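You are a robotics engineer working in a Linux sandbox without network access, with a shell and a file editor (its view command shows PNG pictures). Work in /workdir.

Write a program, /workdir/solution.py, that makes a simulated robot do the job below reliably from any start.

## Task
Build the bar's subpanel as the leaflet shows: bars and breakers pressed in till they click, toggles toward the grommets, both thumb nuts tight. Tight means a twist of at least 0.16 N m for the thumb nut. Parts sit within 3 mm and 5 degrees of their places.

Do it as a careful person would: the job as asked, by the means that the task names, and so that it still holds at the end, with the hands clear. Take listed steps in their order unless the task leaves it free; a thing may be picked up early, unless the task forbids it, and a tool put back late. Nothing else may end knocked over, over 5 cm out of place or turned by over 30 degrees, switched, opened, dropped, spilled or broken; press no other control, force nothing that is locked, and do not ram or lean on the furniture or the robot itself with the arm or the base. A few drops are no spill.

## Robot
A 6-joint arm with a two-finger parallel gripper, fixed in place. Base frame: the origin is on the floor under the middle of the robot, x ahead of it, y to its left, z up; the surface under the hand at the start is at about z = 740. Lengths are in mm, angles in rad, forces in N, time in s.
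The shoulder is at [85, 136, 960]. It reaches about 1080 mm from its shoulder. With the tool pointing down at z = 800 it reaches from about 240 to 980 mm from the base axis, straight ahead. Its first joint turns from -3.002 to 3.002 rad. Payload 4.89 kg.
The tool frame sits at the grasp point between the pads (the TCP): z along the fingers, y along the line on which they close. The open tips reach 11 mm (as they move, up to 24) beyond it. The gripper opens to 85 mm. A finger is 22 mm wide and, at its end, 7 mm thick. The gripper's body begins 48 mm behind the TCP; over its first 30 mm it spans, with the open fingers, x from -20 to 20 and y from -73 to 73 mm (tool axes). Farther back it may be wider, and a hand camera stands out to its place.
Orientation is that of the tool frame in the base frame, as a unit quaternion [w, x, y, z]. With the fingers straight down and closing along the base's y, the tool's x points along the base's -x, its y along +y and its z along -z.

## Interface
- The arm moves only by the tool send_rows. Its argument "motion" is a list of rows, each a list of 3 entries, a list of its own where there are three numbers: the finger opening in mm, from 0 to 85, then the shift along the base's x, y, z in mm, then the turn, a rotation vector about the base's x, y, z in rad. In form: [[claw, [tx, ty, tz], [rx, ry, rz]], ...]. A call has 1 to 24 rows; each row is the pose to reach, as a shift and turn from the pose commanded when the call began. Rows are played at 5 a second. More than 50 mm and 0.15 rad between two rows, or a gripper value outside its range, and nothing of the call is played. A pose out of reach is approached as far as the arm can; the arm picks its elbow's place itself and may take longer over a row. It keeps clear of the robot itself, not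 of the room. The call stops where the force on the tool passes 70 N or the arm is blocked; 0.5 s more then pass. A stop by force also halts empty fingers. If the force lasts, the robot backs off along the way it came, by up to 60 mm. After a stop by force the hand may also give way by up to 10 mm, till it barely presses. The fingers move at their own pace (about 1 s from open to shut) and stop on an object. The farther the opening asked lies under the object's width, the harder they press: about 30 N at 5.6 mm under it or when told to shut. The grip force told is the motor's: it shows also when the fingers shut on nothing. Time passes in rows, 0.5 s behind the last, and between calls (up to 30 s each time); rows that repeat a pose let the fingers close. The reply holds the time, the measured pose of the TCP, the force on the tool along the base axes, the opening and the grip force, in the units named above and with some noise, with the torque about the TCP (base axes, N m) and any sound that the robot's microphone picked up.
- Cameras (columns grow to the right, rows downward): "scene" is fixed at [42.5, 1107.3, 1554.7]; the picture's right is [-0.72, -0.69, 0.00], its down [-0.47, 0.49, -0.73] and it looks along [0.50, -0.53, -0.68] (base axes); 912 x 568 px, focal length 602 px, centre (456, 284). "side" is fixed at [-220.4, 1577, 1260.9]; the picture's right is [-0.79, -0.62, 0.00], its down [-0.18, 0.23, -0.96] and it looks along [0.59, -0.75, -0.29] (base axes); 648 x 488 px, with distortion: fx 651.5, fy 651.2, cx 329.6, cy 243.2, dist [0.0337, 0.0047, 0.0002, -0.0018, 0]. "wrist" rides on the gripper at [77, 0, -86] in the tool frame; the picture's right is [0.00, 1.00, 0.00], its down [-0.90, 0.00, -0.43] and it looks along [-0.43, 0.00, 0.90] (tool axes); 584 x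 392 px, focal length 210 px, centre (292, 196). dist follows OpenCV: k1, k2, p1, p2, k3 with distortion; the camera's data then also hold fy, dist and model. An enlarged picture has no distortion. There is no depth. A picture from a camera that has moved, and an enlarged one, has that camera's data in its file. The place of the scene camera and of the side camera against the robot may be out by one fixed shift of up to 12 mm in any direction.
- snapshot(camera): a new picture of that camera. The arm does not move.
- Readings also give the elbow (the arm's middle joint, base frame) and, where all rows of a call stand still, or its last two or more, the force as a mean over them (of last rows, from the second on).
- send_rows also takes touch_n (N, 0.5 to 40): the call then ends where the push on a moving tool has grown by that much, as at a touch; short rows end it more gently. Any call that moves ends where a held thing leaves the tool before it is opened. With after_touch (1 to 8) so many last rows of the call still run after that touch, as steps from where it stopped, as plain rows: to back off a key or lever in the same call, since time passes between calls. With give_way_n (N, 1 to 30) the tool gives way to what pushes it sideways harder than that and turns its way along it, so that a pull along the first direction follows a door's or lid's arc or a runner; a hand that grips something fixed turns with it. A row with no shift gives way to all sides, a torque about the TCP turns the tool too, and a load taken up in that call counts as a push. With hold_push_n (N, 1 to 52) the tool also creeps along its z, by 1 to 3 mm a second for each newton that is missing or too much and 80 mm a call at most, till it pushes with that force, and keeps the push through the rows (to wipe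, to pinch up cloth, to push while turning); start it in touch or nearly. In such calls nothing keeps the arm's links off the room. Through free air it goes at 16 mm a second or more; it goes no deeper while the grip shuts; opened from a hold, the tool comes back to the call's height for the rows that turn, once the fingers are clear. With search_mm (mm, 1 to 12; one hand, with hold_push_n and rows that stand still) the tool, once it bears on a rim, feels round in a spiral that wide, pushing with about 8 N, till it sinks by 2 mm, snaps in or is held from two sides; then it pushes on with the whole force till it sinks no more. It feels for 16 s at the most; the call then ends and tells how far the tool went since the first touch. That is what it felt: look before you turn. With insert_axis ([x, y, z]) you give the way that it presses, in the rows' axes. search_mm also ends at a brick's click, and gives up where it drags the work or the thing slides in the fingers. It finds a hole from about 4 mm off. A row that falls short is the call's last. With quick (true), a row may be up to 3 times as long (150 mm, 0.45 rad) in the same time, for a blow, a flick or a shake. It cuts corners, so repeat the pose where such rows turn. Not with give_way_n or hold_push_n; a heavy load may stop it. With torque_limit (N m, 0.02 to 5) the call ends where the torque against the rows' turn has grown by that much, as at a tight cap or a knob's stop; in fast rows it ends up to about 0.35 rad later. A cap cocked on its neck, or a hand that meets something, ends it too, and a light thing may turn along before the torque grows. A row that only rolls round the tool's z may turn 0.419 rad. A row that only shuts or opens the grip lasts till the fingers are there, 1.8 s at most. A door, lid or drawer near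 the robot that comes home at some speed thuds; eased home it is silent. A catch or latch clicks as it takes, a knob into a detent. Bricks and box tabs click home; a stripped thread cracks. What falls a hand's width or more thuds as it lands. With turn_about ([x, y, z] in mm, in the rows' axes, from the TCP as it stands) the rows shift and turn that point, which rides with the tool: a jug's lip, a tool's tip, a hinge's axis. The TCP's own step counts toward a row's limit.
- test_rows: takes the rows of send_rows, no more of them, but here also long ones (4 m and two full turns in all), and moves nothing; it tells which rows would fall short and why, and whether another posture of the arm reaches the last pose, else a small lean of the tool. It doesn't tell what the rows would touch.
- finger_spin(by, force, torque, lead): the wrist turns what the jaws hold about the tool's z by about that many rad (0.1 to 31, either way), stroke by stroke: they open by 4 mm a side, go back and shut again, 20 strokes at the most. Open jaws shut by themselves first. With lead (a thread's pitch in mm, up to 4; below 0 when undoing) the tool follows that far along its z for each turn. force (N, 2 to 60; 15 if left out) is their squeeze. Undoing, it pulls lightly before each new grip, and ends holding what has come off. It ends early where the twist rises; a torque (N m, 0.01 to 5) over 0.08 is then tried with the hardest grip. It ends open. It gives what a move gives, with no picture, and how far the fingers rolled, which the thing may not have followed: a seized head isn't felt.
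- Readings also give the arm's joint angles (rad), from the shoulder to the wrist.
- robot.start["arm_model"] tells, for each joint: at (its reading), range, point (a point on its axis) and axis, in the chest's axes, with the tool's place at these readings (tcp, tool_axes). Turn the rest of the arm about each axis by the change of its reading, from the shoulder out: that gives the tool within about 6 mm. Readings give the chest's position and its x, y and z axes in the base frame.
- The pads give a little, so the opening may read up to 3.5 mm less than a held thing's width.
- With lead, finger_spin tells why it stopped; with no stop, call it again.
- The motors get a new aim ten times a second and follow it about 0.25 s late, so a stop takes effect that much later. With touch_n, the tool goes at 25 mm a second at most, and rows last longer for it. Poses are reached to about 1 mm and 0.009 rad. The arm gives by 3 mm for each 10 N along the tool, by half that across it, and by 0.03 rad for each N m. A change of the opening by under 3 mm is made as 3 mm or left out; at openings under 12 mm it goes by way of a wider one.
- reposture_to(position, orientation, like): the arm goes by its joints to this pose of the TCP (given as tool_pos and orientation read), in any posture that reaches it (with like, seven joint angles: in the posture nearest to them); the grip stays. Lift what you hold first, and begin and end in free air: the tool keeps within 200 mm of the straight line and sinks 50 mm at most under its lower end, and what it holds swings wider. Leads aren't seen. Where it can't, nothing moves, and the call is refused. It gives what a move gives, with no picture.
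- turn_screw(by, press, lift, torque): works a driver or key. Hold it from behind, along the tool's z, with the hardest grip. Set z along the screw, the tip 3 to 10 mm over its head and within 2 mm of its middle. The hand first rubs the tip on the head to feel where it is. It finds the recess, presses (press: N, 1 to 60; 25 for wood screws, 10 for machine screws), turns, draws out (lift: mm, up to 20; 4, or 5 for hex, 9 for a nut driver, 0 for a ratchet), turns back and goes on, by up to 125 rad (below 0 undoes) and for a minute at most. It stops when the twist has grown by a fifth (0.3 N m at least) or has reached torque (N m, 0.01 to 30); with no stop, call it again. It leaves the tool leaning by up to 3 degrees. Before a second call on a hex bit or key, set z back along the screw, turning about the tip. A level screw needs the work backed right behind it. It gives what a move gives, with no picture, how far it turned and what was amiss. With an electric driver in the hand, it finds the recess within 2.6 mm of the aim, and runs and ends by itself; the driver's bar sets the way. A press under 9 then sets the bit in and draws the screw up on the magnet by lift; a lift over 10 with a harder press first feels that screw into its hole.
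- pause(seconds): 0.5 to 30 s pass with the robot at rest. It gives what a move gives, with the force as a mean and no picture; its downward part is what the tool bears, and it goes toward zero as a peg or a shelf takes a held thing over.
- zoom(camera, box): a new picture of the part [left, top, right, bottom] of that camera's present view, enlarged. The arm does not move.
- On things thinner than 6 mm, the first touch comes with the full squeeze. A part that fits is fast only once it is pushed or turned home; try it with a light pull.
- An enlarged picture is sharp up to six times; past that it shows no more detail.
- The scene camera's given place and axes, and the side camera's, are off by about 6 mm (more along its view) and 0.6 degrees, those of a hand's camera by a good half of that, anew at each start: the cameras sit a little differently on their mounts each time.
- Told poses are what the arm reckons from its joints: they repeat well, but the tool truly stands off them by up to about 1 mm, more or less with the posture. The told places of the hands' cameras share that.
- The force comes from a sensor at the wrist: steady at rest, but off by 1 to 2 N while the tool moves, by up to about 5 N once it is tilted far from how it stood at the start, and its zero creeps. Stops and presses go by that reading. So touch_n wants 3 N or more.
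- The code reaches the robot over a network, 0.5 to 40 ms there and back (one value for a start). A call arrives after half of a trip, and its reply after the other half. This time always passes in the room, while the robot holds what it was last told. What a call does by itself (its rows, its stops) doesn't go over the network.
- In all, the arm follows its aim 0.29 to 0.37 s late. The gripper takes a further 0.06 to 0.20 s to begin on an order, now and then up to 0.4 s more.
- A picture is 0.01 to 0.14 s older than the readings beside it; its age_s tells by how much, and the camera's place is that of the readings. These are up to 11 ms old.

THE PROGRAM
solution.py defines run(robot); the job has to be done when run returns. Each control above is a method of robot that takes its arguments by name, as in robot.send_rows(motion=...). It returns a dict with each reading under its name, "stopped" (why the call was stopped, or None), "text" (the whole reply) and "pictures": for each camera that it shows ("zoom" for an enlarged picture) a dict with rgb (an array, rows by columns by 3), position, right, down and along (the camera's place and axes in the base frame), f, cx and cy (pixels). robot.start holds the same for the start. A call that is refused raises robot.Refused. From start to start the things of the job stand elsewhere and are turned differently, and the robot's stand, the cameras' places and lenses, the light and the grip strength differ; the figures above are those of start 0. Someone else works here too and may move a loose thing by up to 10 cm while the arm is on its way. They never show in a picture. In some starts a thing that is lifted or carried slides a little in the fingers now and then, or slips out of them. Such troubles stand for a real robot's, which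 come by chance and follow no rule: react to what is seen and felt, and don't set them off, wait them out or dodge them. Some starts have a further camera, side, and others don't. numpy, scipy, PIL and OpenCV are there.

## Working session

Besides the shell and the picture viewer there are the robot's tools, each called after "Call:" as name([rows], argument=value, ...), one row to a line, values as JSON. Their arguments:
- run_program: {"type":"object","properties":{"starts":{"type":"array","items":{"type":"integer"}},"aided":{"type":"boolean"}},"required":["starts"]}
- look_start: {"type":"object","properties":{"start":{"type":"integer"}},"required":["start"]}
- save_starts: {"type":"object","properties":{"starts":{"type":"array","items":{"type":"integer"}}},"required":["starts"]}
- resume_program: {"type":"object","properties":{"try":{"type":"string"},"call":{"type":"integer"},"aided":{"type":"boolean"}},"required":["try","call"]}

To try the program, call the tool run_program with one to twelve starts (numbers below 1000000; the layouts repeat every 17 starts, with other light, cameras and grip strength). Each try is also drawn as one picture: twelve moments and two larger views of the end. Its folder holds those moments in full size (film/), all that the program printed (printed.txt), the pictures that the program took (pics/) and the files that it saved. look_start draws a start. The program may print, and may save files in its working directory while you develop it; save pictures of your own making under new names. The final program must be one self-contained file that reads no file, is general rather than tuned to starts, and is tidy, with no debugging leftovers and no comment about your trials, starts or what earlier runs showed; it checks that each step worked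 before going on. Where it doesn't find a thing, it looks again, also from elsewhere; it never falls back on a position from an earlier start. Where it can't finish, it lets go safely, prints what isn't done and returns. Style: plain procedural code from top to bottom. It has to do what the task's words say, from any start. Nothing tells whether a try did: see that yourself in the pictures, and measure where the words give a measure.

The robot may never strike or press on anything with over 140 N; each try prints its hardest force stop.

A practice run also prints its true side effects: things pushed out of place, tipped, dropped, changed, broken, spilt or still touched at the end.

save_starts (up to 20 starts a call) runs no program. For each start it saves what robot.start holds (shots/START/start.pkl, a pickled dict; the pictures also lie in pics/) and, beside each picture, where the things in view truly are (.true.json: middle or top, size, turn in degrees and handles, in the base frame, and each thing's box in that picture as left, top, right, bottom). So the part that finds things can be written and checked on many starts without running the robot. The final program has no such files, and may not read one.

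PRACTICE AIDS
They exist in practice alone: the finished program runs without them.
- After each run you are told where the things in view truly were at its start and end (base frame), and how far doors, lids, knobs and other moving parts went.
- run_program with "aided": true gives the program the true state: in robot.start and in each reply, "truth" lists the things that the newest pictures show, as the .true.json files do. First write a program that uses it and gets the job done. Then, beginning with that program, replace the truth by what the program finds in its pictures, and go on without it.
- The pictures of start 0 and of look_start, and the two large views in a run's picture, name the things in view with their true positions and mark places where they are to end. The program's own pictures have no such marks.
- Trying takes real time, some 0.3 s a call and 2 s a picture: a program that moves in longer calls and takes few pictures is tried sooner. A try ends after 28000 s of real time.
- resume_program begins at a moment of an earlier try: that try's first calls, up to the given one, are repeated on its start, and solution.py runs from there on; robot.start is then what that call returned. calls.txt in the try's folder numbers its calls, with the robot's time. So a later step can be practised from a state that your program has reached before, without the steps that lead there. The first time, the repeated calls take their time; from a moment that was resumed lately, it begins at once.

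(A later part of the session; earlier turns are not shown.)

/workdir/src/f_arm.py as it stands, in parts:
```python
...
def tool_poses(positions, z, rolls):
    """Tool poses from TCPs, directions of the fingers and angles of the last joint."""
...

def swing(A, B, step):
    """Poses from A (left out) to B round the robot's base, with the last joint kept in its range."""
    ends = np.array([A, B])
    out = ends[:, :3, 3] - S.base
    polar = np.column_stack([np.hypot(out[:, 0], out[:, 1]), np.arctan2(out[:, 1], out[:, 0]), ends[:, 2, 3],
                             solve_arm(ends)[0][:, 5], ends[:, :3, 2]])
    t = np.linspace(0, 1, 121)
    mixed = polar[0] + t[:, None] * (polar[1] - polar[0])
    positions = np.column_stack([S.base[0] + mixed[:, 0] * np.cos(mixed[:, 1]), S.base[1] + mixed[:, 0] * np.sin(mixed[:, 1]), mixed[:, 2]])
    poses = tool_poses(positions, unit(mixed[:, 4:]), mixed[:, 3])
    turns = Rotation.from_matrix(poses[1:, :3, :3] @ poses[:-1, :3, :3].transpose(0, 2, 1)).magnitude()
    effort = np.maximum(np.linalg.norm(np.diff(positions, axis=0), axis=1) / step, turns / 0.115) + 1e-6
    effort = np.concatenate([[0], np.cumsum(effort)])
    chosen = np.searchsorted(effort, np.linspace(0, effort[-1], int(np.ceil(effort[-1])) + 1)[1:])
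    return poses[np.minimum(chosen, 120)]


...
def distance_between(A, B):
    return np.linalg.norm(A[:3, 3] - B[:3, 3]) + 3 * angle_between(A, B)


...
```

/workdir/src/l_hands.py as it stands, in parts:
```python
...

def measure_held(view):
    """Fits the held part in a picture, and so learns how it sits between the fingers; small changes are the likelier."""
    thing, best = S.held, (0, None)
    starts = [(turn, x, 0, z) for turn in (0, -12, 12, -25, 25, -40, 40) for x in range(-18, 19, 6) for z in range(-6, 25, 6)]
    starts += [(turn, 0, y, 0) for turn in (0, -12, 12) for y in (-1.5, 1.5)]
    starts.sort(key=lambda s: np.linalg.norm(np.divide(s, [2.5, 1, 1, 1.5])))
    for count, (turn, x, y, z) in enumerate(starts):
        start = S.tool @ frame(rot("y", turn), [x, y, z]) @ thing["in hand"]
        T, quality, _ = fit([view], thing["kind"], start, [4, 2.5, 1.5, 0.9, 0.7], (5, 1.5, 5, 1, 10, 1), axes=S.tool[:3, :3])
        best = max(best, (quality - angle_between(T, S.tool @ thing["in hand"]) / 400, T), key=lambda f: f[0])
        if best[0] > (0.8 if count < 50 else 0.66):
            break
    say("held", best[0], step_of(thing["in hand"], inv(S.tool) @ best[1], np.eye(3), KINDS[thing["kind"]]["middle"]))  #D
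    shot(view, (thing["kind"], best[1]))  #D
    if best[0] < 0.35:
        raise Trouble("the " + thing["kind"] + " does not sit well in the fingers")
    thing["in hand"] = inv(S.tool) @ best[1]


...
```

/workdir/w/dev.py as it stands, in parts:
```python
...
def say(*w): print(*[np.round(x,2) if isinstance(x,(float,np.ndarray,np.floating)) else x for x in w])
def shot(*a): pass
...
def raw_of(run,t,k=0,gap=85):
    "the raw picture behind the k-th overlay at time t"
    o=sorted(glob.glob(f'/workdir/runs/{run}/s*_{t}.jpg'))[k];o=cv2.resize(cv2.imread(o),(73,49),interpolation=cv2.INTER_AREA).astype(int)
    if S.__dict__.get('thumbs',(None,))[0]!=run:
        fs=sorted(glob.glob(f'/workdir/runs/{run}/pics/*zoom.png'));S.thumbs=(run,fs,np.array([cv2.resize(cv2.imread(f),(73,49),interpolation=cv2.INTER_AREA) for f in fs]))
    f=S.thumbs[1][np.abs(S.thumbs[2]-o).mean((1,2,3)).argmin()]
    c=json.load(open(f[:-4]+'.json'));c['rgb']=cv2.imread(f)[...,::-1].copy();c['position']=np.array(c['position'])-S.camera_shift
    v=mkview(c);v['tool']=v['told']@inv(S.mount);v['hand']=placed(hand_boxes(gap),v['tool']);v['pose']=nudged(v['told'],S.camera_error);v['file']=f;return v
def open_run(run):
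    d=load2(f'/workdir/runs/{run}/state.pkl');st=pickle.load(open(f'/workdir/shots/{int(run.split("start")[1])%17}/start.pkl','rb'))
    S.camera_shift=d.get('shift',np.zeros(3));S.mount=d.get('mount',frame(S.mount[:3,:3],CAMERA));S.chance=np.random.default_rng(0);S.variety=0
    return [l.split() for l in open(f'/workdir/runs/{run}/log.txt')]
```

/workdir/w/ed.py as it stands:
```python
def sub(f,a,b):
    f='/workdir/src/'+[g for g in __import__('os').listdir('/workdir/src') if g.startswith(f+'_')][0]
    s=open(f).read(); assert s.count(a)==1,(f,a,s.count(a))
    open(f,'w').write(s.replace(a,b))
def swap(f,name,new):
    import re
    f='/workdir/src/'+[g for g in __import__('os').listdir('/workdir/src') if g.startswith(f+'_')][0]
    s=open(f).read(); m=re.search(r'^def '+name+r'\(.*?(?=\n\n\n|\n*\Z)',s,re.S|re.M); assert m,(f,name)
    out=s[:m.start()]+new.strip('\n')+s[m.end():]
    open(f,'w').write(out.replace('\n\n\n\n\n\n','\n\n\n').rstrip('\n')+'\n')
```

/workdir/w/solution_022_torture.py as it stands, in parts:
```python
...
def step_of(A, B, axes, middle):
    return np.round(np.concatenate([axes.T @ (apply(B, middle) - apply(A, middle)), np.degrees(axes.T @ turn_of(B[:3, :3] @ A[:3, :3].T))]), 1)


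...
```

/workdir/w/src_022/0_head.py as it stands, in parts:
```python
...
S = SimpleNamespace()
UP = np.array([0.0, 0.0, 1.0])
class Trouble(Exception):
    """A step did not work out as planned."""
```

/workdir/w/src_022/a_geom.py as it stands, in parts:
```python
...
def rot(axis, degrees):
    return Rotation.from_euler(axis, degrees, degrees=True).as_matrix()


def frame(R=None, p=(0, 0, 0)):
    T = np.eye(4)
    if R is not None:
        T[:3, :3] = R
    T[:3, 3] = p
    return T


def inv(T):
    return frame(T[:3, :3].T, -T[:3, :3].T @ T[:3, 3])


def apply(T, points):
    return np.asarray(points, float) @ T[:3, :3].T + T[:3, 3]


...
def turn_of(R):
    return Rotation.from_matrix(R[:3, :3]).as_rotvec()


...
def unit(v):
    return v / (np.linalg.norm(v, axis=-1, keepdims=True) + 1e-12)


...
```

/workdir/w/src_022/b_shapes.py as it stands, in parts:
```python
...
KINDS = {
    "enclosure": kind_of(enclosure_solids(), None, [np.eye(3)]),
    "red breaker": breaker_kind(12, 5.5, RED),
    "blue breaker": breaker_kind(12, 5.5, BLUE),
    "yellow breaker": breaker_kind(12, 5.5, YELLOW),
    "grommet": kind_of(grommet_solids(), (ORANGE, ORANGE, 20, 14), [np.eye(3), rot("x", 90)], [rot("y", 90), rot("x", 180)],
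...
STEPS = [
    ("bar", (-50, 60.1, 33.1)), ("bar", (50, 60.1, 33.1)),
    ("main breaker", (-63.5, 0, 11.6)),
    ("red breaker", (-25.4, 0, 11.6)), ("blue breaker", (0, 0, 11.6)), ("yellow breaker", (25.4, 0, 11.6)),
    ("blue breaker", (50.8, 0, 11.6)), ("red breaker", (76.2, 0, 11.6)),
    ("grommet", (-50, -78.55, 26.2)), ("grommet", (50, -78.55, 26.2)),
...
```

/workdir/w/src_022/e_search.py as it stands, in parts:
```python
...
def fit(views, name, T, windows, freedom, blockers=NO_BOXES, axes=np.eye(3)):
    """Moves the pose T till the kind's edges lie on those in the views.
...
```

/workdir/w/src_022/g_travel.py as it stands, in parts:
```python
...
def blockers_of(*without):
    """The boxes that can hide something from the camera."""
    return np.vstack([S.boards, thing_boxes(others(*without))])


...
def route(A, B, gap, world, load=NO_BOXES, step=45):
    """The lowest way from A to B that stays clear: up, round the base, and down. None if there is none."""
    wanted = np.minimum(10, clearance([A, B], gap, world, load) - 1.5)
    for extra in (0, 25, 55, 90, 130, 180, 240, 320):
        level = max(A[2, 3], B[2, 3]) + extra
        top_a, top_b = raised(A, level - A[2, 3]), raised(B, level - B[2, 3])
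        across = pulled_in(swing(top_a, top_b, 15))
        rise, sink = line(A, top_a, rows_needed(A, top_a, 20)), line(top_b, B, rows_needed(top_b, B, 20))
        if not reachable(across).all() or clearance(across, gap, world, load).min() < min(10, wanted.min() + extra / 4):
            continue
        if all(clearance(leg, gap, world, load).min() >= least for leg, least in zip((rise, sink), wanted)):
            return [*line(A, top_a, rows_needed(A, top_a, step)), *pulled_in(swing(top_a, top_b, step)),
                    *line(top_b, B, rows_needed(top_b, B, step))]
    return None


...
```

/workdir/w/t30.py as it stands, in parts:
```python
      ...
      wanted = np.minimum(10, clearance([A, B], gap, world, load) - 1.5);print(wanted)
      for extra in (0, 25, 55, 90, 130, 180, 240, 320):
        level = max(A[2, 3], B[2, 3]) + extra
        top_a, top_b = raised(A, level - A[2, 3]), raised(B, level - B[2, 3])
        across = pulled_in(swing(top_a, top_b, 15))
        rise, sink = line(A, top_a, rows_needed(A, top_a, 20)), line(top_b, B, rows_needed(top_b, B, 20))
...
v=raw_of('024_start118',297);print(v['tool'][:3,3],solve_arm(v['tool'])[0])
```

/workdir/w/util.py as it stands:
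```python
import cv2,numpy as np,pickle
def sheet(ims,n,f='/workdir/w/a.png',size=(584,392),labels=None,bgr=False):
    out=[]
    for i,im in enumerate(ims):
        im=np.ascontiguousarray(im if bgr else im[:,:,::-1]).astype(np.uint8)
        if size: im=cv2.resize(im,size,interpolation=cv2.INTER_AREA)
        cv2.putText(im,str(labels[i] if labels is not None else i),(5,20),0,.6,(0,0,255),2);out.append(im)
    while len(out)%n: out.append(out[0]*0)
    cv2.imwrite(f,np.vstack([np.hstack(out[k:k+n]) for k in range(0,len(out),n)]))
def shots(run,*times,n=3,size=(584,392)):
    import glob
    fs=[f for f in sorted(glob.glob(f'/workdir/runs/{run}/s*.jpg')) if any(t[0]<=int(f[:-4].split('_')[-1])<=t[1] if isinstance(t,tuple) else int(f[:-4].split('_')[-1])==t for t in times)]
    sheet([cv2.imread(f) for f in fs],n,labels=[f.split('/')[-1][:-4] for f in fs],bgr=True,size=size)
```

```bash
cd /workdir/w && python3 - <<'E'
from ed import *
swap('l','measure_held','''
def measure_held(view, in_the_open=True):
    """Fits the held part in a picture, and so learns how it sits between the fingers; small changes are the likelier.

    Among its neighbours less of it shows; there only a clear shift counts.
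    """
    thing, best = S.held, (0, None)
    was, blockers = S.tool @ thing["in hand"], blockers_of(thing)
    turns = (0, -12, 12, -25, 25, -40, 40) if in_the_open else (0,)
    starts = [(turn, x, 0, z) for turn in turns for x in range(-18, 19, 6) for z in range(-6, 25, 6)]
    starts += [(turn, 0, y, 0) for turn in turns[:3] for y in (-1.5, 1.5)]
    starts.sort(key=lambda s: np.linalg.norm(np.divide(s, [2.5, 1, 1, 1.5])))
    freedom = (5, 1.5, 5, 1, 10, 1) if in_the_open else (5, 1.5, 5, 0, 0, 0)
    for count, (turn, x, y, z) in enumerate(starts):
        start = S.tool @ frame(rot("y", turn), [x, y, z]) @ thing["in hand"]
        T, quality, visible = fit([view], thing["kind"], start, [4, 2.5, 1.5, 0.9, 0.7], freedom, blockers, S.tool[:3, :3])
        best = max(best, (quality * min(1, visible / 0.3) - distance_between(T, was) / (1200 if in_the_open else 150), T), key=lambda f: f[0])
        if best[0] > (0.8 if count < 50 and in_the_open else 0.66):
            break
    say("held", best[0], step_of(thing["in hand"], inv(S.tool) @ best[1], np.eye(3), KINDS[thing["kind"]]["middle"]), visible)  #D
    shot(view, (thing["kind"], best[1]))  #D
    if best[0] < 0.35:
        raise Trouble("the " + thing["kind"] + " does not sit well in the fingers")
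    if in_the_open or distance_between(best[1], was) > 2:
        thing["in hand"] = inv(S.tool) @ best[1]
''')
sub('f','def swing(A, B, step):\n    """Poses from A (left out) to B round the robot\'s base, with the last joint kept in its range."""','def swing(A, B, step, droop):\n    """Poses from A (left out) to B round the robot\'s base, with the last joint kept in its range.\n\n    With droop the fingers point more nearly down on the way.\n    """')
sub('f','poses = tool_poses(positions, unit(mixed[:, 4:]), mixed[:, 3])','poses = tool_poses(positions, unit(mixed[:, 4:] - np.outer(4 * droop * t * (1 - t), UP)), mixed[:, 3])')
sub('g','    for extra in (0, 25, 55, 90, 130, 180, 240, 320):\n','    for droop, extra in ((droop, extra) for droop in (0, 1.5) for extra in (0, 25, 55, 90, 130, 180, 240, 320)):\n')
sub('g','swing(top_a, top_b, 15)','swing(top_a, top_b, 15, droop)')
sub('g','swing(top_a, top_b, step)','swing(top_a, top_b, step, droop)')
E
grep -n "def hidden" -A22 ../src/d_boxes.py; cat > t31.py <<'E'
from dev import *
import dev
BARE=KINDS['enclosure']['solids'].copy()
out=[]
dev.say=lambda *w: out.append(w)
for run in sys.argv[1:]:
    L=open_run(run);KINDS['enclosure']['solids']=BARE.copy();S.things=[S.box];step=0;n=0
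    for i,w in enumerate(L):
        if w[1]=='take': n=0
        if w[1]=='SECURE':
            name,place=STEPS[step];step+=1
            if KINDS[name]['clicks']: KINDS['enclosure']['solids']=np.vstack([KINDS['enclosure']['solids'],KINDS[name]['solids']+[*place,0,0,0,0,0]])
        if w[1]=='shut': gap=float(w[2])
        if w[1]=='held' and L[i+1][1]=='box' and step<13:
            name,place=STEPS[step];n+=1;v=raw_of(run,int(w[0][:-1]),0,gap);S.tool=v['tool']
            if n==1:
                S.held=dict(kind=name,pose=None);S.held['in hand']=inv(S.tool)@S.box['pose']@frame(None,np.add(place,[0,0,KINDS[name]['hover']]))
            try: measure_held(v,n==1)
            except Trouble as e: print(e)
            o=out[-1]
            print(run[4:],w[0],name[:8],n,'old',w[2],' '.join(w[3:9]),'new %.2f'%o[1],o[2],'vis %.2f'%o[3],flush=True)
E
(OMP_NUM_THREADS=1 timeout 570 python3 t31.py 024_start126 024_start118 024_start123 024_start128 > /tmp/a1.txt 2>&1 & OMP_NUM_THREADS=1 timeout 570 python3 t31.py 024_start120 024_start121 024_start125 024_start127 > /tmp/a2.txt 2>&1; wait); grep start126 /tmp/a1.txt; tail -3 /tmp/a1.txt /tmp/a2.txt; OMP_NUM_THREADS=1 python3 t30.py | grep -c True
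```

```text
72:def hidden(view, points, boxes):
73-    """Whether one of the boxes, or the hand, is between the camera and each point."""
74-    boxes = np.vstack([boxes, view["hand"]])
75-    eye = in_box_axes(view["pose"][:3, 3], boxes)
76-    rays = in_box_axes(points, boxes) - eye
77-    rays = np.where(np.abs(rays) < 1e-9, 1e-9, rays)
78-    mid, span = -eye / rays, boxes[:, 3:6] / np.abs(rays)
79-    enter = (mid - span).max(-1)
80-    return ((enter < (mid + span).min(-1)) & (enter > 0) & (enter < 0.995)).any(-1)
81-
82-
83-def grown(boxes, by):
84-    return np.hstack([boxes[:, :3], boxes[:, 3:6] + by, boxes[:, 6:]])
85-
86-
87-def least_gaps(poses, shapes, boxes, limit):
88-    """At each pose, the least distance (up to limit) from the shapes that it carries to the boxes."""
89-    if len(poses) > 60:
90-        return np.concatenate([least_gaps(some, shapes, boxes, limit) for some in np.array_split(poses, 1 + len(poses) // 60)])
91-    moved = placed(shapes, poses)
92-    span = np.linalg.norm(shapes[:, 3:6], axis=1)
93-    boxes = boxes[(point_gaps(poses[:, :3, 3], boxes) < (np.linalg.norm(shapes[:, :3], axis=1) + span).max() + limit).any(0)]
94-    least = np.full(len(poses), float(limit))
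6tail: option used in invalid context -- 3
```

```bash
cd /workdir/w && tail -n 8 /tmp/a1.txt
```

```text
  File "/workdir/w/t31.py", line 18, in <module>
    try: measure_held(v,n==1)
         ~~~~~~~~~~~~^^^^^^^^
  File "/workdir/src/l_hands.py", line 43, in measure_held
    say("held", best[0], step_of(thing["in hand"], inv(S.tool) @ best[1], np.eye(3), KINDS[thing["kind"]]["middle"]), visible)  #D
                         ^^^^^^^
NameError: name 'step_of' is not defined
peak MB 116 cpu 1
```

```bash
cd /workdir/w && cat >> dev.py <<'E'
def step_of(A, B, axes, middle):
    return np.round(np.concatenate([axes.T @ (apply(B, middle) - apply(A, middle)), np.degrees(axes.T @ turn_of(B[:3, :3] @ A[:3, :3].T))]), 1)
E
(OMP_NUM_THREADS=1 timeout 570 python3 t31.py 024_start126 024_start118 024_start123 024_start128 > /tmp/a1.txt 2>&1 & OMP_NUM_THREADS=1 timeout 570 python3 t31.py 024_start120 024_start121 024_start125 024_start127 > /tmp/a2.txt 2>&1; wait); grep start126 /tmp/a1.txt | cut -c10-; tail -n 1 /tmp/a1.txt /tmp/a2.txt; cat /tmp/a[12].txt | python3 -c "
import sys,re,numpy as np,collections
D=collections.defaultdict(list)
for l in sys.stdin:
    m=re.match(r'\S+ \S+ (\D+) (\d+) old (\S+) .* new (\S+) \[(.*)\] vis (\S+)',l)
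    if m: D[(m[1][-3:] if 'bre' not in m[1] and ' b' not in m[1] else 'brk',min(2,int(m[2])))].append([float(m[3]),float(m[4]),float(m[6]),*map(float,m[5].split())])
np.set_printoptions(precision=2,suppress=True,linewidth=150)
for k,v in sorted(D.items()):
    v=np.array(v);print(k,len(v),'min',v.min(0)[:6 if k[1]==2 else 3],'med',np.median(v,0)[:6 if k[1]==2 else 3],'max',v.max(0)[3:6] if k[1]==2 else '')
"
```

```text
215s bar 1 old 0.84 (-0.5 -0.1 0.6 0.1 1.9 -0.1) new 0.84 [-0.9 -0.4  0.7  0.   2.  -0.2] vis 1.00
218s bar 2 old 0.9 (-0.2 -0.2 -0.1 0 -0.8 -0.1) new 0.90 [-0.  -0.  -0.2  0.  -0.  -0. ] vis 1.00
349s bar 1 old 0.92 (-0.6 0.3 0.6 -0 -0.5 0.1) new 0.92 [-0.2 -0.   1.3  0.1 -0.6 -0.1] vis 1.00
352s bar 2 old 0.89 (0 -0.4 -0.1 0 -0.8 0) new 0.87 [ 0.1 -0.1 -0.2 -0.  -0.   0. ] vis 1.00
452s main bre 1 old 0.86 (-0.5 0.6 0.5 -0.4 0.2 -0.1) new 0.85 [-0.4  0.6  0.9 -0.4  0.1 -0.2] vis 0.91
456s main bre 2 old 0.91 (0 -0.1 -0.1 -0.1 -0.2 -0) new 0.91 [ 0.1  0.1 -0.  -0.   0.   0. ] vis 0.89
498s red brea 1 old 0.93 (0.1 -0.2 -0.4 -0.1 0.1 0.1) new 0.92 [ 0.7 -0.4 -0.7 -0.1  0.3 -0.2] vis 0.95
502s red brea 2 old 0.74 (-0 -0.2 -0.2 -0.1 -0.5 0) new 0.93 [ 0.1 -0.  -0.1 -0.  -0.   0. ] vis 0.69
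575s blue bre 1 old 0.85 (-0.4 -0.5 0.5 0 0 0.1) new 0.84 [-0.1  0.1  0.7  0.1  0.1 -0.1] vis 0.89
580s blue bre 2 old 0.81 (0.2 -0.2 -0.3 -0.3 -0.6 -0) new 0.81 [-0.1  0.1  0.2 -0.  -0.   0. ] vis 0.89
625s yellow b 1 old 0.92 (0 0.2 0.7 -0.2 -0.1 0) new 0.92 [-0.2  0.4  0.3 -0.2 -0.2 -0.1] vis 0.95
630s yellow b 2 old 0.78 (-0.4 -0.2 -0.6 0 -1.4 0.3) new 0.88 [-0.2 -0.1 -0.4  0.  -0.  -0. ] vis 0.69
635s yellow b 3 old 0.73 (0.1 0.3 0.1 0 0.2 0.1) new 0.94 [-0.1 -0.1 -0.4 -0.  -0.  -0. ] vis 0.67
702s blue bre 1 old 0.86 (-0.2 -0.3 0.4 0.1 0.1 0.1) new 0.86 [-0.3 -0.5  0.3  0.2 -0.2  0.2] vis 0.89
707s blue bre 2 old 0.8 (-0.4 0 1 -0.3 -0.1 -0.2) new 0.79 [-0.  -0.   0.7 -0.  -0.  -0. ] vis 0.89
778s red brea 1 old 0.93 (0 0 0.9 -0.1 -0.2 -0.1) new 0.92 [-0.6  0.3  0.5 -0.2 -0.5  0.1] vis 0.95
782s red brea 2 old 0.75 (-0.3 -0.3 -0.7 0.2 -2.3 0.1) new 0.90 [ 0.4 -0.  -0.5 -0.  -0.  -0. ] vis 0.69
788s red brea 3 old 0.77 (0.3 0.1 0.3 -0.2 1.7 -0.1) new 0.90 [ 0.5  0.  -0.7 -0.  -0.  -0. ] vis 0.69
795s red brea 4 old 0.69 (-0.4 0.2 -0.7 0.1 -1.2 0) new 0.84 [ 0.5 -0.  -0.8 -0.  -0.  -0. ] vis 0.68
803s red brea 5 old 0.67 (-12 0 -3.3 0.1 -26.1 -0) new 0.83 [ 0.6  0.  -0.9  0.  -0.   0. ] vis 0.56
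810s red brea 6 old 0.83 (5.9 -0.1 8.4 -0.1 -0.5 -0) new 0.49 [ 6.9  0.   7.3 -0.  -0.   0. ] vis 0.18
843s grommet 1 old 0.91 (-0.1 0 -0.1 -0.1 -1.3 0) new 0.91 [ 0.7  0.4 -0.2 -0.1 -1.4 -0. ] vis 0.97
846s grommet 2 old 0.92 (0.1 0.2 0.2 0.1 0 -0) new 0.91 [-0. -0. -0.  0. -0. -0.] vis 1.00
893s grommet 1 old 0.91 (0.5 -0.6 -0.5 0 -0.9 0) new 0.91 [-0.1 -0.7 -0.3  0.1 -1.   0.1] vis 0.89
895s grommet 2 old 0.92 (-0.2 0.2 0.1 0.1 -0.3 0.1) new 0.95 [ 0.2  0.  -0.4  0.  -0.   0. ] vis 0.89
901s grommet 3 old 0.9 (-0.1 0 -0.4 -0 0.1 0) new 0.92 [ 0.3 -0.  -0.4  0.   0.   0. ] vis 0.89
950s cover 1 old 0.93 (-0.7 -0.2 0.8 0.5 0.1 0.2) new 0.93 [0.3 0.1 0.5 0.3 0.2 0.2] vis 0.59
952s cover 2 old 0.89 (0.1 -0.1 0.3 -0 -0 0.1) new 0.89 [-0.  -0.   0.1  0.   0.   0. ] vis 0.59
1021s thumb nu 1 old 0.97 (-0.3 0 0.9 -0 0.4 -0) new 0.96 [-0.2 -0.4  1.3 -0.1  0.6 -0. ] vis 0.83
1024s thumb nu 2 old 0.94 (-0.4 -0.3 -0.3 0 0.1 -0) new 0.95 [-0.  -0.   0.1 -0.   0.   0. ] vis 0.83
1322s thumb nu 1 old 0.94 (-0.8 0.2 1.6 0.1 0.6 -0) new 0.94 [-0.4  0.5  1.2  0.2  0.8 -0. ] vis 0.98
1325s thumb nu 2 old 0.92 (0.4 -0.2 0.2 0.1 0.1 -0) new 0.93 [ 0. -0. -0.  0.  0. -0.] vis 0.98
==> /tmp/a1.txt <==
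peak MB 130 cpu 10

==> /tmp/a2.txt <==
peak MB 133 cpu 9
(' nu', 1) 16 min [0.84 0.84 0.82] med [0.94 0.95 0.94] max 
(' nu', 2) 19 min [ 0.82  0.83  0.82 -0.2   0.   -0.4 ] med [ 0.94  0.95  0.95  0.    0.   -0.1 ] max [0.3 0.  0.3]
('bar', 1) 16 min [0.84 0.84 0.94] med [0.94 0.93 1.  ] max 
('bar', 2) 16 min [ 0.86  0.85  0.96 -0.3  -0.1  -0.4 ] med [ 0.9  0.9  1.   0.1  0.  -0.2] max [0.2 0.1 0.9]
('brk', 1) 48 min [0.81 0.81 0.83] med [0.89 0.89 0.91] max 
('brk', 2) 56 min [ 0.58  0.49  0.18 -0.3  -0.2  -0.9 ] med [0.8  0.88 0.69 0.   0.   0.  ] max [6.9 0.2 7.3]
('met', 1) 16 min [0.88 0.84 0.88] med [0.91 0.91 0.97] max 
('met', 2) 24 min [ 0.85  0.83  0.87 -0.4  -0.1  -0.4 ] med [ 0.92  0.91  0.94  0.05  0.   -0.05] max [0.3 0.1 0.6]
('ver', 1) 8 min [0.83 0.83 0.56] med [0.88 0.87 0.6 ] max 
('ver', 2) 8 min [ 0.83  0.84  0.56 -0.1  -0.1  -0.  ] med [0.88 0.89 0.6  0.   0.   0.05] max [0.1 0.  0.1]
```

```bash
cd /workdir/w && grep -n "clicked" ../src/*.py | cut -c1-160 && sed -n 1,71p ../src/d_boxes.py && sed -n 94,110p ../src/d_boxes.py && cat ../src/j_overview.py
```

```text
../src/f_arm.py:121:    S.clicked |= any(sound in str(reply.get("heard")) for sound in ("snap", "click"))
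../src/j_overview.py:8:    S.robot, S.clicked = robot, False
../src/l_hands.py:129:    S.held, S.clicked = thing, False
../src/m_fit.py:74:            if not S.clicked:
../src/m_fit.py:145:        if not S.clicked:
../src/m_fit.py:218:    elif (not S.clicked if kind["clicks"] else misfit(thing, place)[1] > 1.5) and kind["spot"]:
../src/m_fit.py:221:    say("SECURE", thing["kind"], beside, above, turned, S.clicked)  #D
../src/m_fit.py:222:    if kind["clicks"] and not S.clicked:
../src/o_job.py:55:    troubles, troubled, before, S.clicked = 0, False, None, False
# ---------------------------------------------------------------- room taken by things and by the hand

NO_BOXES = np.zeros((0, 15))
CAMERA = (77, 0, -86)


def boxes_of(solids, T):
    """Rows of centre, half sizes and the nine entries of the axes, for solids at pose T."""
    solids = np.asarray(solids, float)
    return np.hstack([apply(T, solids[:, :3]), solids[:, 3:6], np.tile(T[:3, :3].ravel(), (len(solids), 1))])


def tip_reach(gap):
    """How far the finger tips stand beyond the TCP at this opening."""
    return np.sqrt(57.5 ** 2 - (gap / 2 - 5.7) ** 2) - 33.3


def hand_boxes(gap):
    """The gripper in tool axes; the first two boxes are the pads."""
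    tip, inner = tip_reach(gap), gap / 2
    boxes = [boxes_of([block(11, (s * inner, s * (inner + 7.5)), (tip - 37.5, tip), BLACK) for s in (-1, 1)], frame())]
    swing = np.arctan2(tip + 33.3, inner - 5.7) - np.radians(57.4)
    crank = np.array([30.6 + 31.8 * np.cos(swing), -83.5 + 31.8 * np.sin(swing)])
    joint, heel = np.array([inner + 7.5, tip - 44.5]), np.array([inner + 25.5, tip - 51])
    links = [((13.2, -77.5), joint, 19.5, 5), (crank, heel, 13.5, 6), ((30.6, -83.5), crank, 9, 7),
             (joint, heel, 9, 6), (joint + (4, 0), (inner + 7.5, tip - 19), 7.5, 3.5)]
    for s in (-1, 1):
        for a, b, width, thick in links:
            a, b = np.array([0, s * a[0], a[1]]), np.array([0, s * b[0], b[1]])
            T = frame(rot("x", heading((b - a)[1:])), (a + b) / 2)
            boxes.append(boxes_of([block(width, np.linalg.norm(b - a) / 2 + thick, thick, BLACK)], T))
    boxes.append(boxes_of([block(20, 22, (-80, -48), BLACK), block(31, 38, (-110, -66), BLACK),
                           block((-60, -30), 19, (-120, -72), BLACK), block((30, 80), 10, (-124, -100), BLACK)], frame()))
    boxes.append(boxes_of([block(21, 21, (-26, -1), BLACK)], frame(rot("y", -25.5), CAMERA)))
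    return np.vstack(boxes)


def placed(boxes, poses):
    """The boxes carried along to each of the poses."""
    R = poses[..., None, :3, :3]
    centres = (R @ boxes[:, :3, None])[..., 0] + poses[..., None, :3, 3]
    axes = (R @ boxes[:, 6:].reshape(-1, 3, 3)).reshape(centres.shape[:-1] + (9,))
    return np.concatenate([centres, np.broadcast_to(boxes[:, 3:6], centres.shape), axes], -1)


def in_box_axes(points, boxes):
    axes = boxes[:, 6:].reshape(-1, 3, 3)
    local = points @ axes.transpose(1, 0, 2).reshape(3, -1)
    return local.reshape(points.shape[:-1] + (len(boxes), 3)) - np.einsum("mi,mij->mj", boxes[:, :3], axes)


def point_gaps(points, boxes):
    """Distance from each point to each box, below zero inside it."""
    outside = np.abs(in_box_axes(points, boxes)) - boxes[:, 3:6]
    return np.sqrt((np.maximum(outside, 0) ** 2).sum(-1)) + np.minimum(outside.max(-1), 0)


def room_around(points, boxes):
    """Distance from each point to the nearest box."""
    return np.concatenate([point_gaps(some, boxes).min(1) for some in np.array_split(points, 1 + len(points) // 1000)])


def box_gaps(first, second):
    """The widest gap that any separating plane leaves between the boxes of each pair."""
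    A, B = (b[:, 6:].reshape(-1, 3, 3).transpose(0, 2, 1) for b in (first, second))
    crossed = np.cross(A[:, :, None], B[:, None]).reshape(-1, 9, 3)
    axes = unit(np.concatenate([A, B, np.where((np.abs(crossed) < 1e-3).all(-1, keepdims=True), A[:, :1], crossed)], 1))
    spread = sum(np.abs(axes @ M.transpose(0, 2, 1)) @ b[:, 3:6, None] for M, b in ((A, first), (B, second)))
    return (np.abs(axes @ (second[:, :3] - first[:, :3])[:, :, None]) - spread).max((1, 2))


    least = np.full(len(poses), float(limit))
    k, m, n = np.nonzero(point_gaps(moved[..., :3], boxes) - span[:, None] < limit)
    if len(k):
        np.minimum.at(least, k, box_gaps(moved[k, m], boxes[n]))
    return least


def lowest(boxes):
    return boxes[..., 2] - (np.abs(boxes[..., 12:]) * boxes[..., 3:6]).sum(-1)


def middle_of(thing):
    return apply(thing["pose"], KINDS[thing["kind"]]["middle"])


def thing_boxes(things):
    return np.vstack([NO_BOXES] + [boxes_of(KINDS[t["kind"]]["solids"], t["pose"]) for t in things if t["pose"] is not None])
# ---------------------------------------------------------------- the first look round

NEAR_TILES = [(x, -170) for x in range(-400, 401, 200)] + [(x, 50) for x in range(400, -401, -200)]
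FAR_TILES = [(-600, 50), (-600, -170), (-300, -390), (0, -390), (300, -390), (600, -170), (600, 50), (400, 270), (-400, 270)]


def begin(robot):
    S.robot, S.clicked = robot, False
    note(robot.start)
    measure_arm(robot.start)
    S.gap, S.held, S.things, S.bench, S.camera_error = 85.0, None, [], 740.0, np.zeros(6)
    S.camera_shift = robot.start["pictures"]["wrist"]["position"] - apply(S.tool, CAMERA)
    S.lens = make_view(robot.start["pictures"]["wrist"])
    S.mount = inv(S.tool) @ S.lens["pose"]
    # Till the bench has been surveyed, the hand keeps out of the whole layer in which things may stand.
    layer = [block((330, 1500), 1500, (0, 275), NOTHING)]
    S.clutter = np.vstack([boxes_of(layer, frame(rot("z", a), [*S.base[:2], S.bench])) for a in range(0, 360, 45)])
    S.spot = S.tool[:3, 3]
    S.boards, S.chance, S.variety = NO_BOXES, np.random.default_rng(0), 0.0


def survey_enclosure():
    slide(raised(S.tool, max(0, S.bench + 380 - S.tool[2, 3])), 45)
    T = find_enclosure()
    middle, views = apply(T, [0, 0, 30]), []
    for turn, distance, slants in ((0, 410, (13, 26, 40)), (-110, 410, (13, 2, -10, -22)), (110, 410, (13, 2, -10, -22)),
                                   (0, 470, (42, 50))):
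        if go_look(middle, distance, [outward(middle) + turn, outward(middle) + 0.7 * turn], slants):
            views.append(look(middle, 135))
    if not views:
        raise Trouble("the enclosure could not be seen from close by")
    S.box = dict(kind="enclosure", pose=calibrate(views, match_lengthwise(views[0], [T])[0]), placed=True)
    S.things, S.bench = [S.box], S.box["pose"][2, 3]
    return views


def calibrate_closely(views):
    """Betters the camera's calibration by views from close over the enclosure, between which only the last joint turns."""
    middle = apply(S.box["pose"], [0, -15, 30])
    for T in tool_poses(np.tile(middle + 95 * UP, (3, 1)), np.tile(-UP, (3, 1)), np.array([-2.0, 0.0, 2.0])):
        way = reachable(T, 2) and clearance([T], S.gap, obstacles())[0] > 12 and route(S.tool, T, S.gap, obstacles())
        if way and arrives(way):
            views.append(look(middle, 110))
    old, before = S.box["pose"], S.camera_error  #D
    S.box["pose"] = calibrate(views, S.box["pose"])
    S.bench = S.box["pose"][2, 3]
    say("closely", len(views), step_of(old, S.box["pose"], np.eye(3), np.zeros(3)), before * [1, 1, 1, 57, 57, 57], S.camera_error * [1, 1, 1, 57, 57, 57])  #D


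def look_over(spot):
    """From high above a spot: an enlarged and a whole picture, and whole ones from two places close by."""
    if not any(go_look(spot, distance, [outward(spot)]) for distance in (440, 520, 620)):
        return []
    views, start = [look(spot, 170), look()], S.tool
    for aside in ([0, 60, 0], [-60, 0, 0]):
        T = pulled_in(shifted(start, rot("z", outward(spot)) @ aside))
        if reachable(T) and clearance([T], S.gap, obstacles())[0] > 5:
            slide(T, 45)
            views.append(look())
    return views


def closer_look(thing):
    """Looks at a doubtful thing from right above and fits it anew."""
    middle = middle_of(thing)
    if any(go_look(middle, distance, [outward(middle)]) for distance in (400, 480, 600)):
        kind = KINDS[thing["kind"]]
        again = identify([look(middle, 1.2 * kind["radius"] + 20)], thing["kind"], np.array([*middle[:2], S.bench]),
                         10 + kind["radius"] / 4, blockers_of(thing), kind["usual"] + kind["unusual"])
        say("closer", thing["kind"], thing["quality"], again and again["quality"])  #D
        thing.update(again or dict(quality=0))


def find_parts(views):
    """Adds the parts that are still missing, as far as the views show them; tells whether all are there."""
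    for name, kind in KINDS.items():
        missing = sum(step[0] == name for step in STEPS) - sum(t["kind"] == name for t in others(S.box))
        if missing > 0:
            found = sightings(views, name, missing, blockers_of(), kind["usual"])[:missing + 2]
            if sum(t["quality"] > SURE for t in found) < missing:
                for thing in found:
                    if thing["quality"] <= SURE:
                        closer_look(thing)
            for thing in sorted(found, key=lambda t: -t["quality"])[:missing]:
                if thing["quality"] > LIKELY and not overlaps(thing, blockers_of()):
                    S.things.append(thing)
            say("found", name, [t["quality"] for t in found])  #D
    return len(S.things) == len(STEPS) + 1


def survey():
    """Finds the enclosure, the parts, what else stands about, and the stretch of bench that is sure to be there."""
    enclosure_views = survey_enclosure()
    views, points = [], np.zeros((0, 3))
    for tiles in (NEAR_TILES, FAR_TILES, NEAR_TILES):
        groups = [group for x, y in tiles for group in [look_over(apply(S.box["pose"], [x, y, 0]))] if group]
        S.groups = groups  #D
        views += [view for group in groups for view in group[:2]]
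        for group in groups:
            nearest = sorted((g[1] for g in groups), key=lambda v: np.linalg.norm(v["pose"][:3, 3] - group[1]["pose"][:3, 3]))
            points = np.vstack([points, depth_points(group[1], group[2:] + nearest[1:4])])
        S.boards = find_boards(points)
        if find_parts(views):
            break
    else:
        raise Trouble("not all parts were found")
    bars = sorted((t for t in S.things if t["kind"] == "bar"), key=lambda t: yellowness(views, t))
    S.things = others(*bars) + bars
    cover = next(t for t in S.things if t["kind"] == "cover")
    hulls = [boxes_of([block(115, 80, (-20, 110), NOTHING)], t["pose"]) for t in (S.box, cover)]
    for boxes, margin in ((np.vstack([S.boards] + hulls), 18), (thing_boxes(S.things), 8)):
        points = points[room_around(points, boxes) > margin]
    S.clutter = np.vstack([columns(points), boxes_of([block(100, 75, (-12, -2), NOTHING)], cover["pose"])])
    corners = apply(S.box["pose"], [[x, y, 0] for x in (-115, 115) for y in (-80, 80)])
    S.free_bench = cv2.convexHull(np.array([middle_of(t) for t in S.things] + list(corners), np.float32)[:, :2].copy())
    calibrate_closely(enclosure_views)
```

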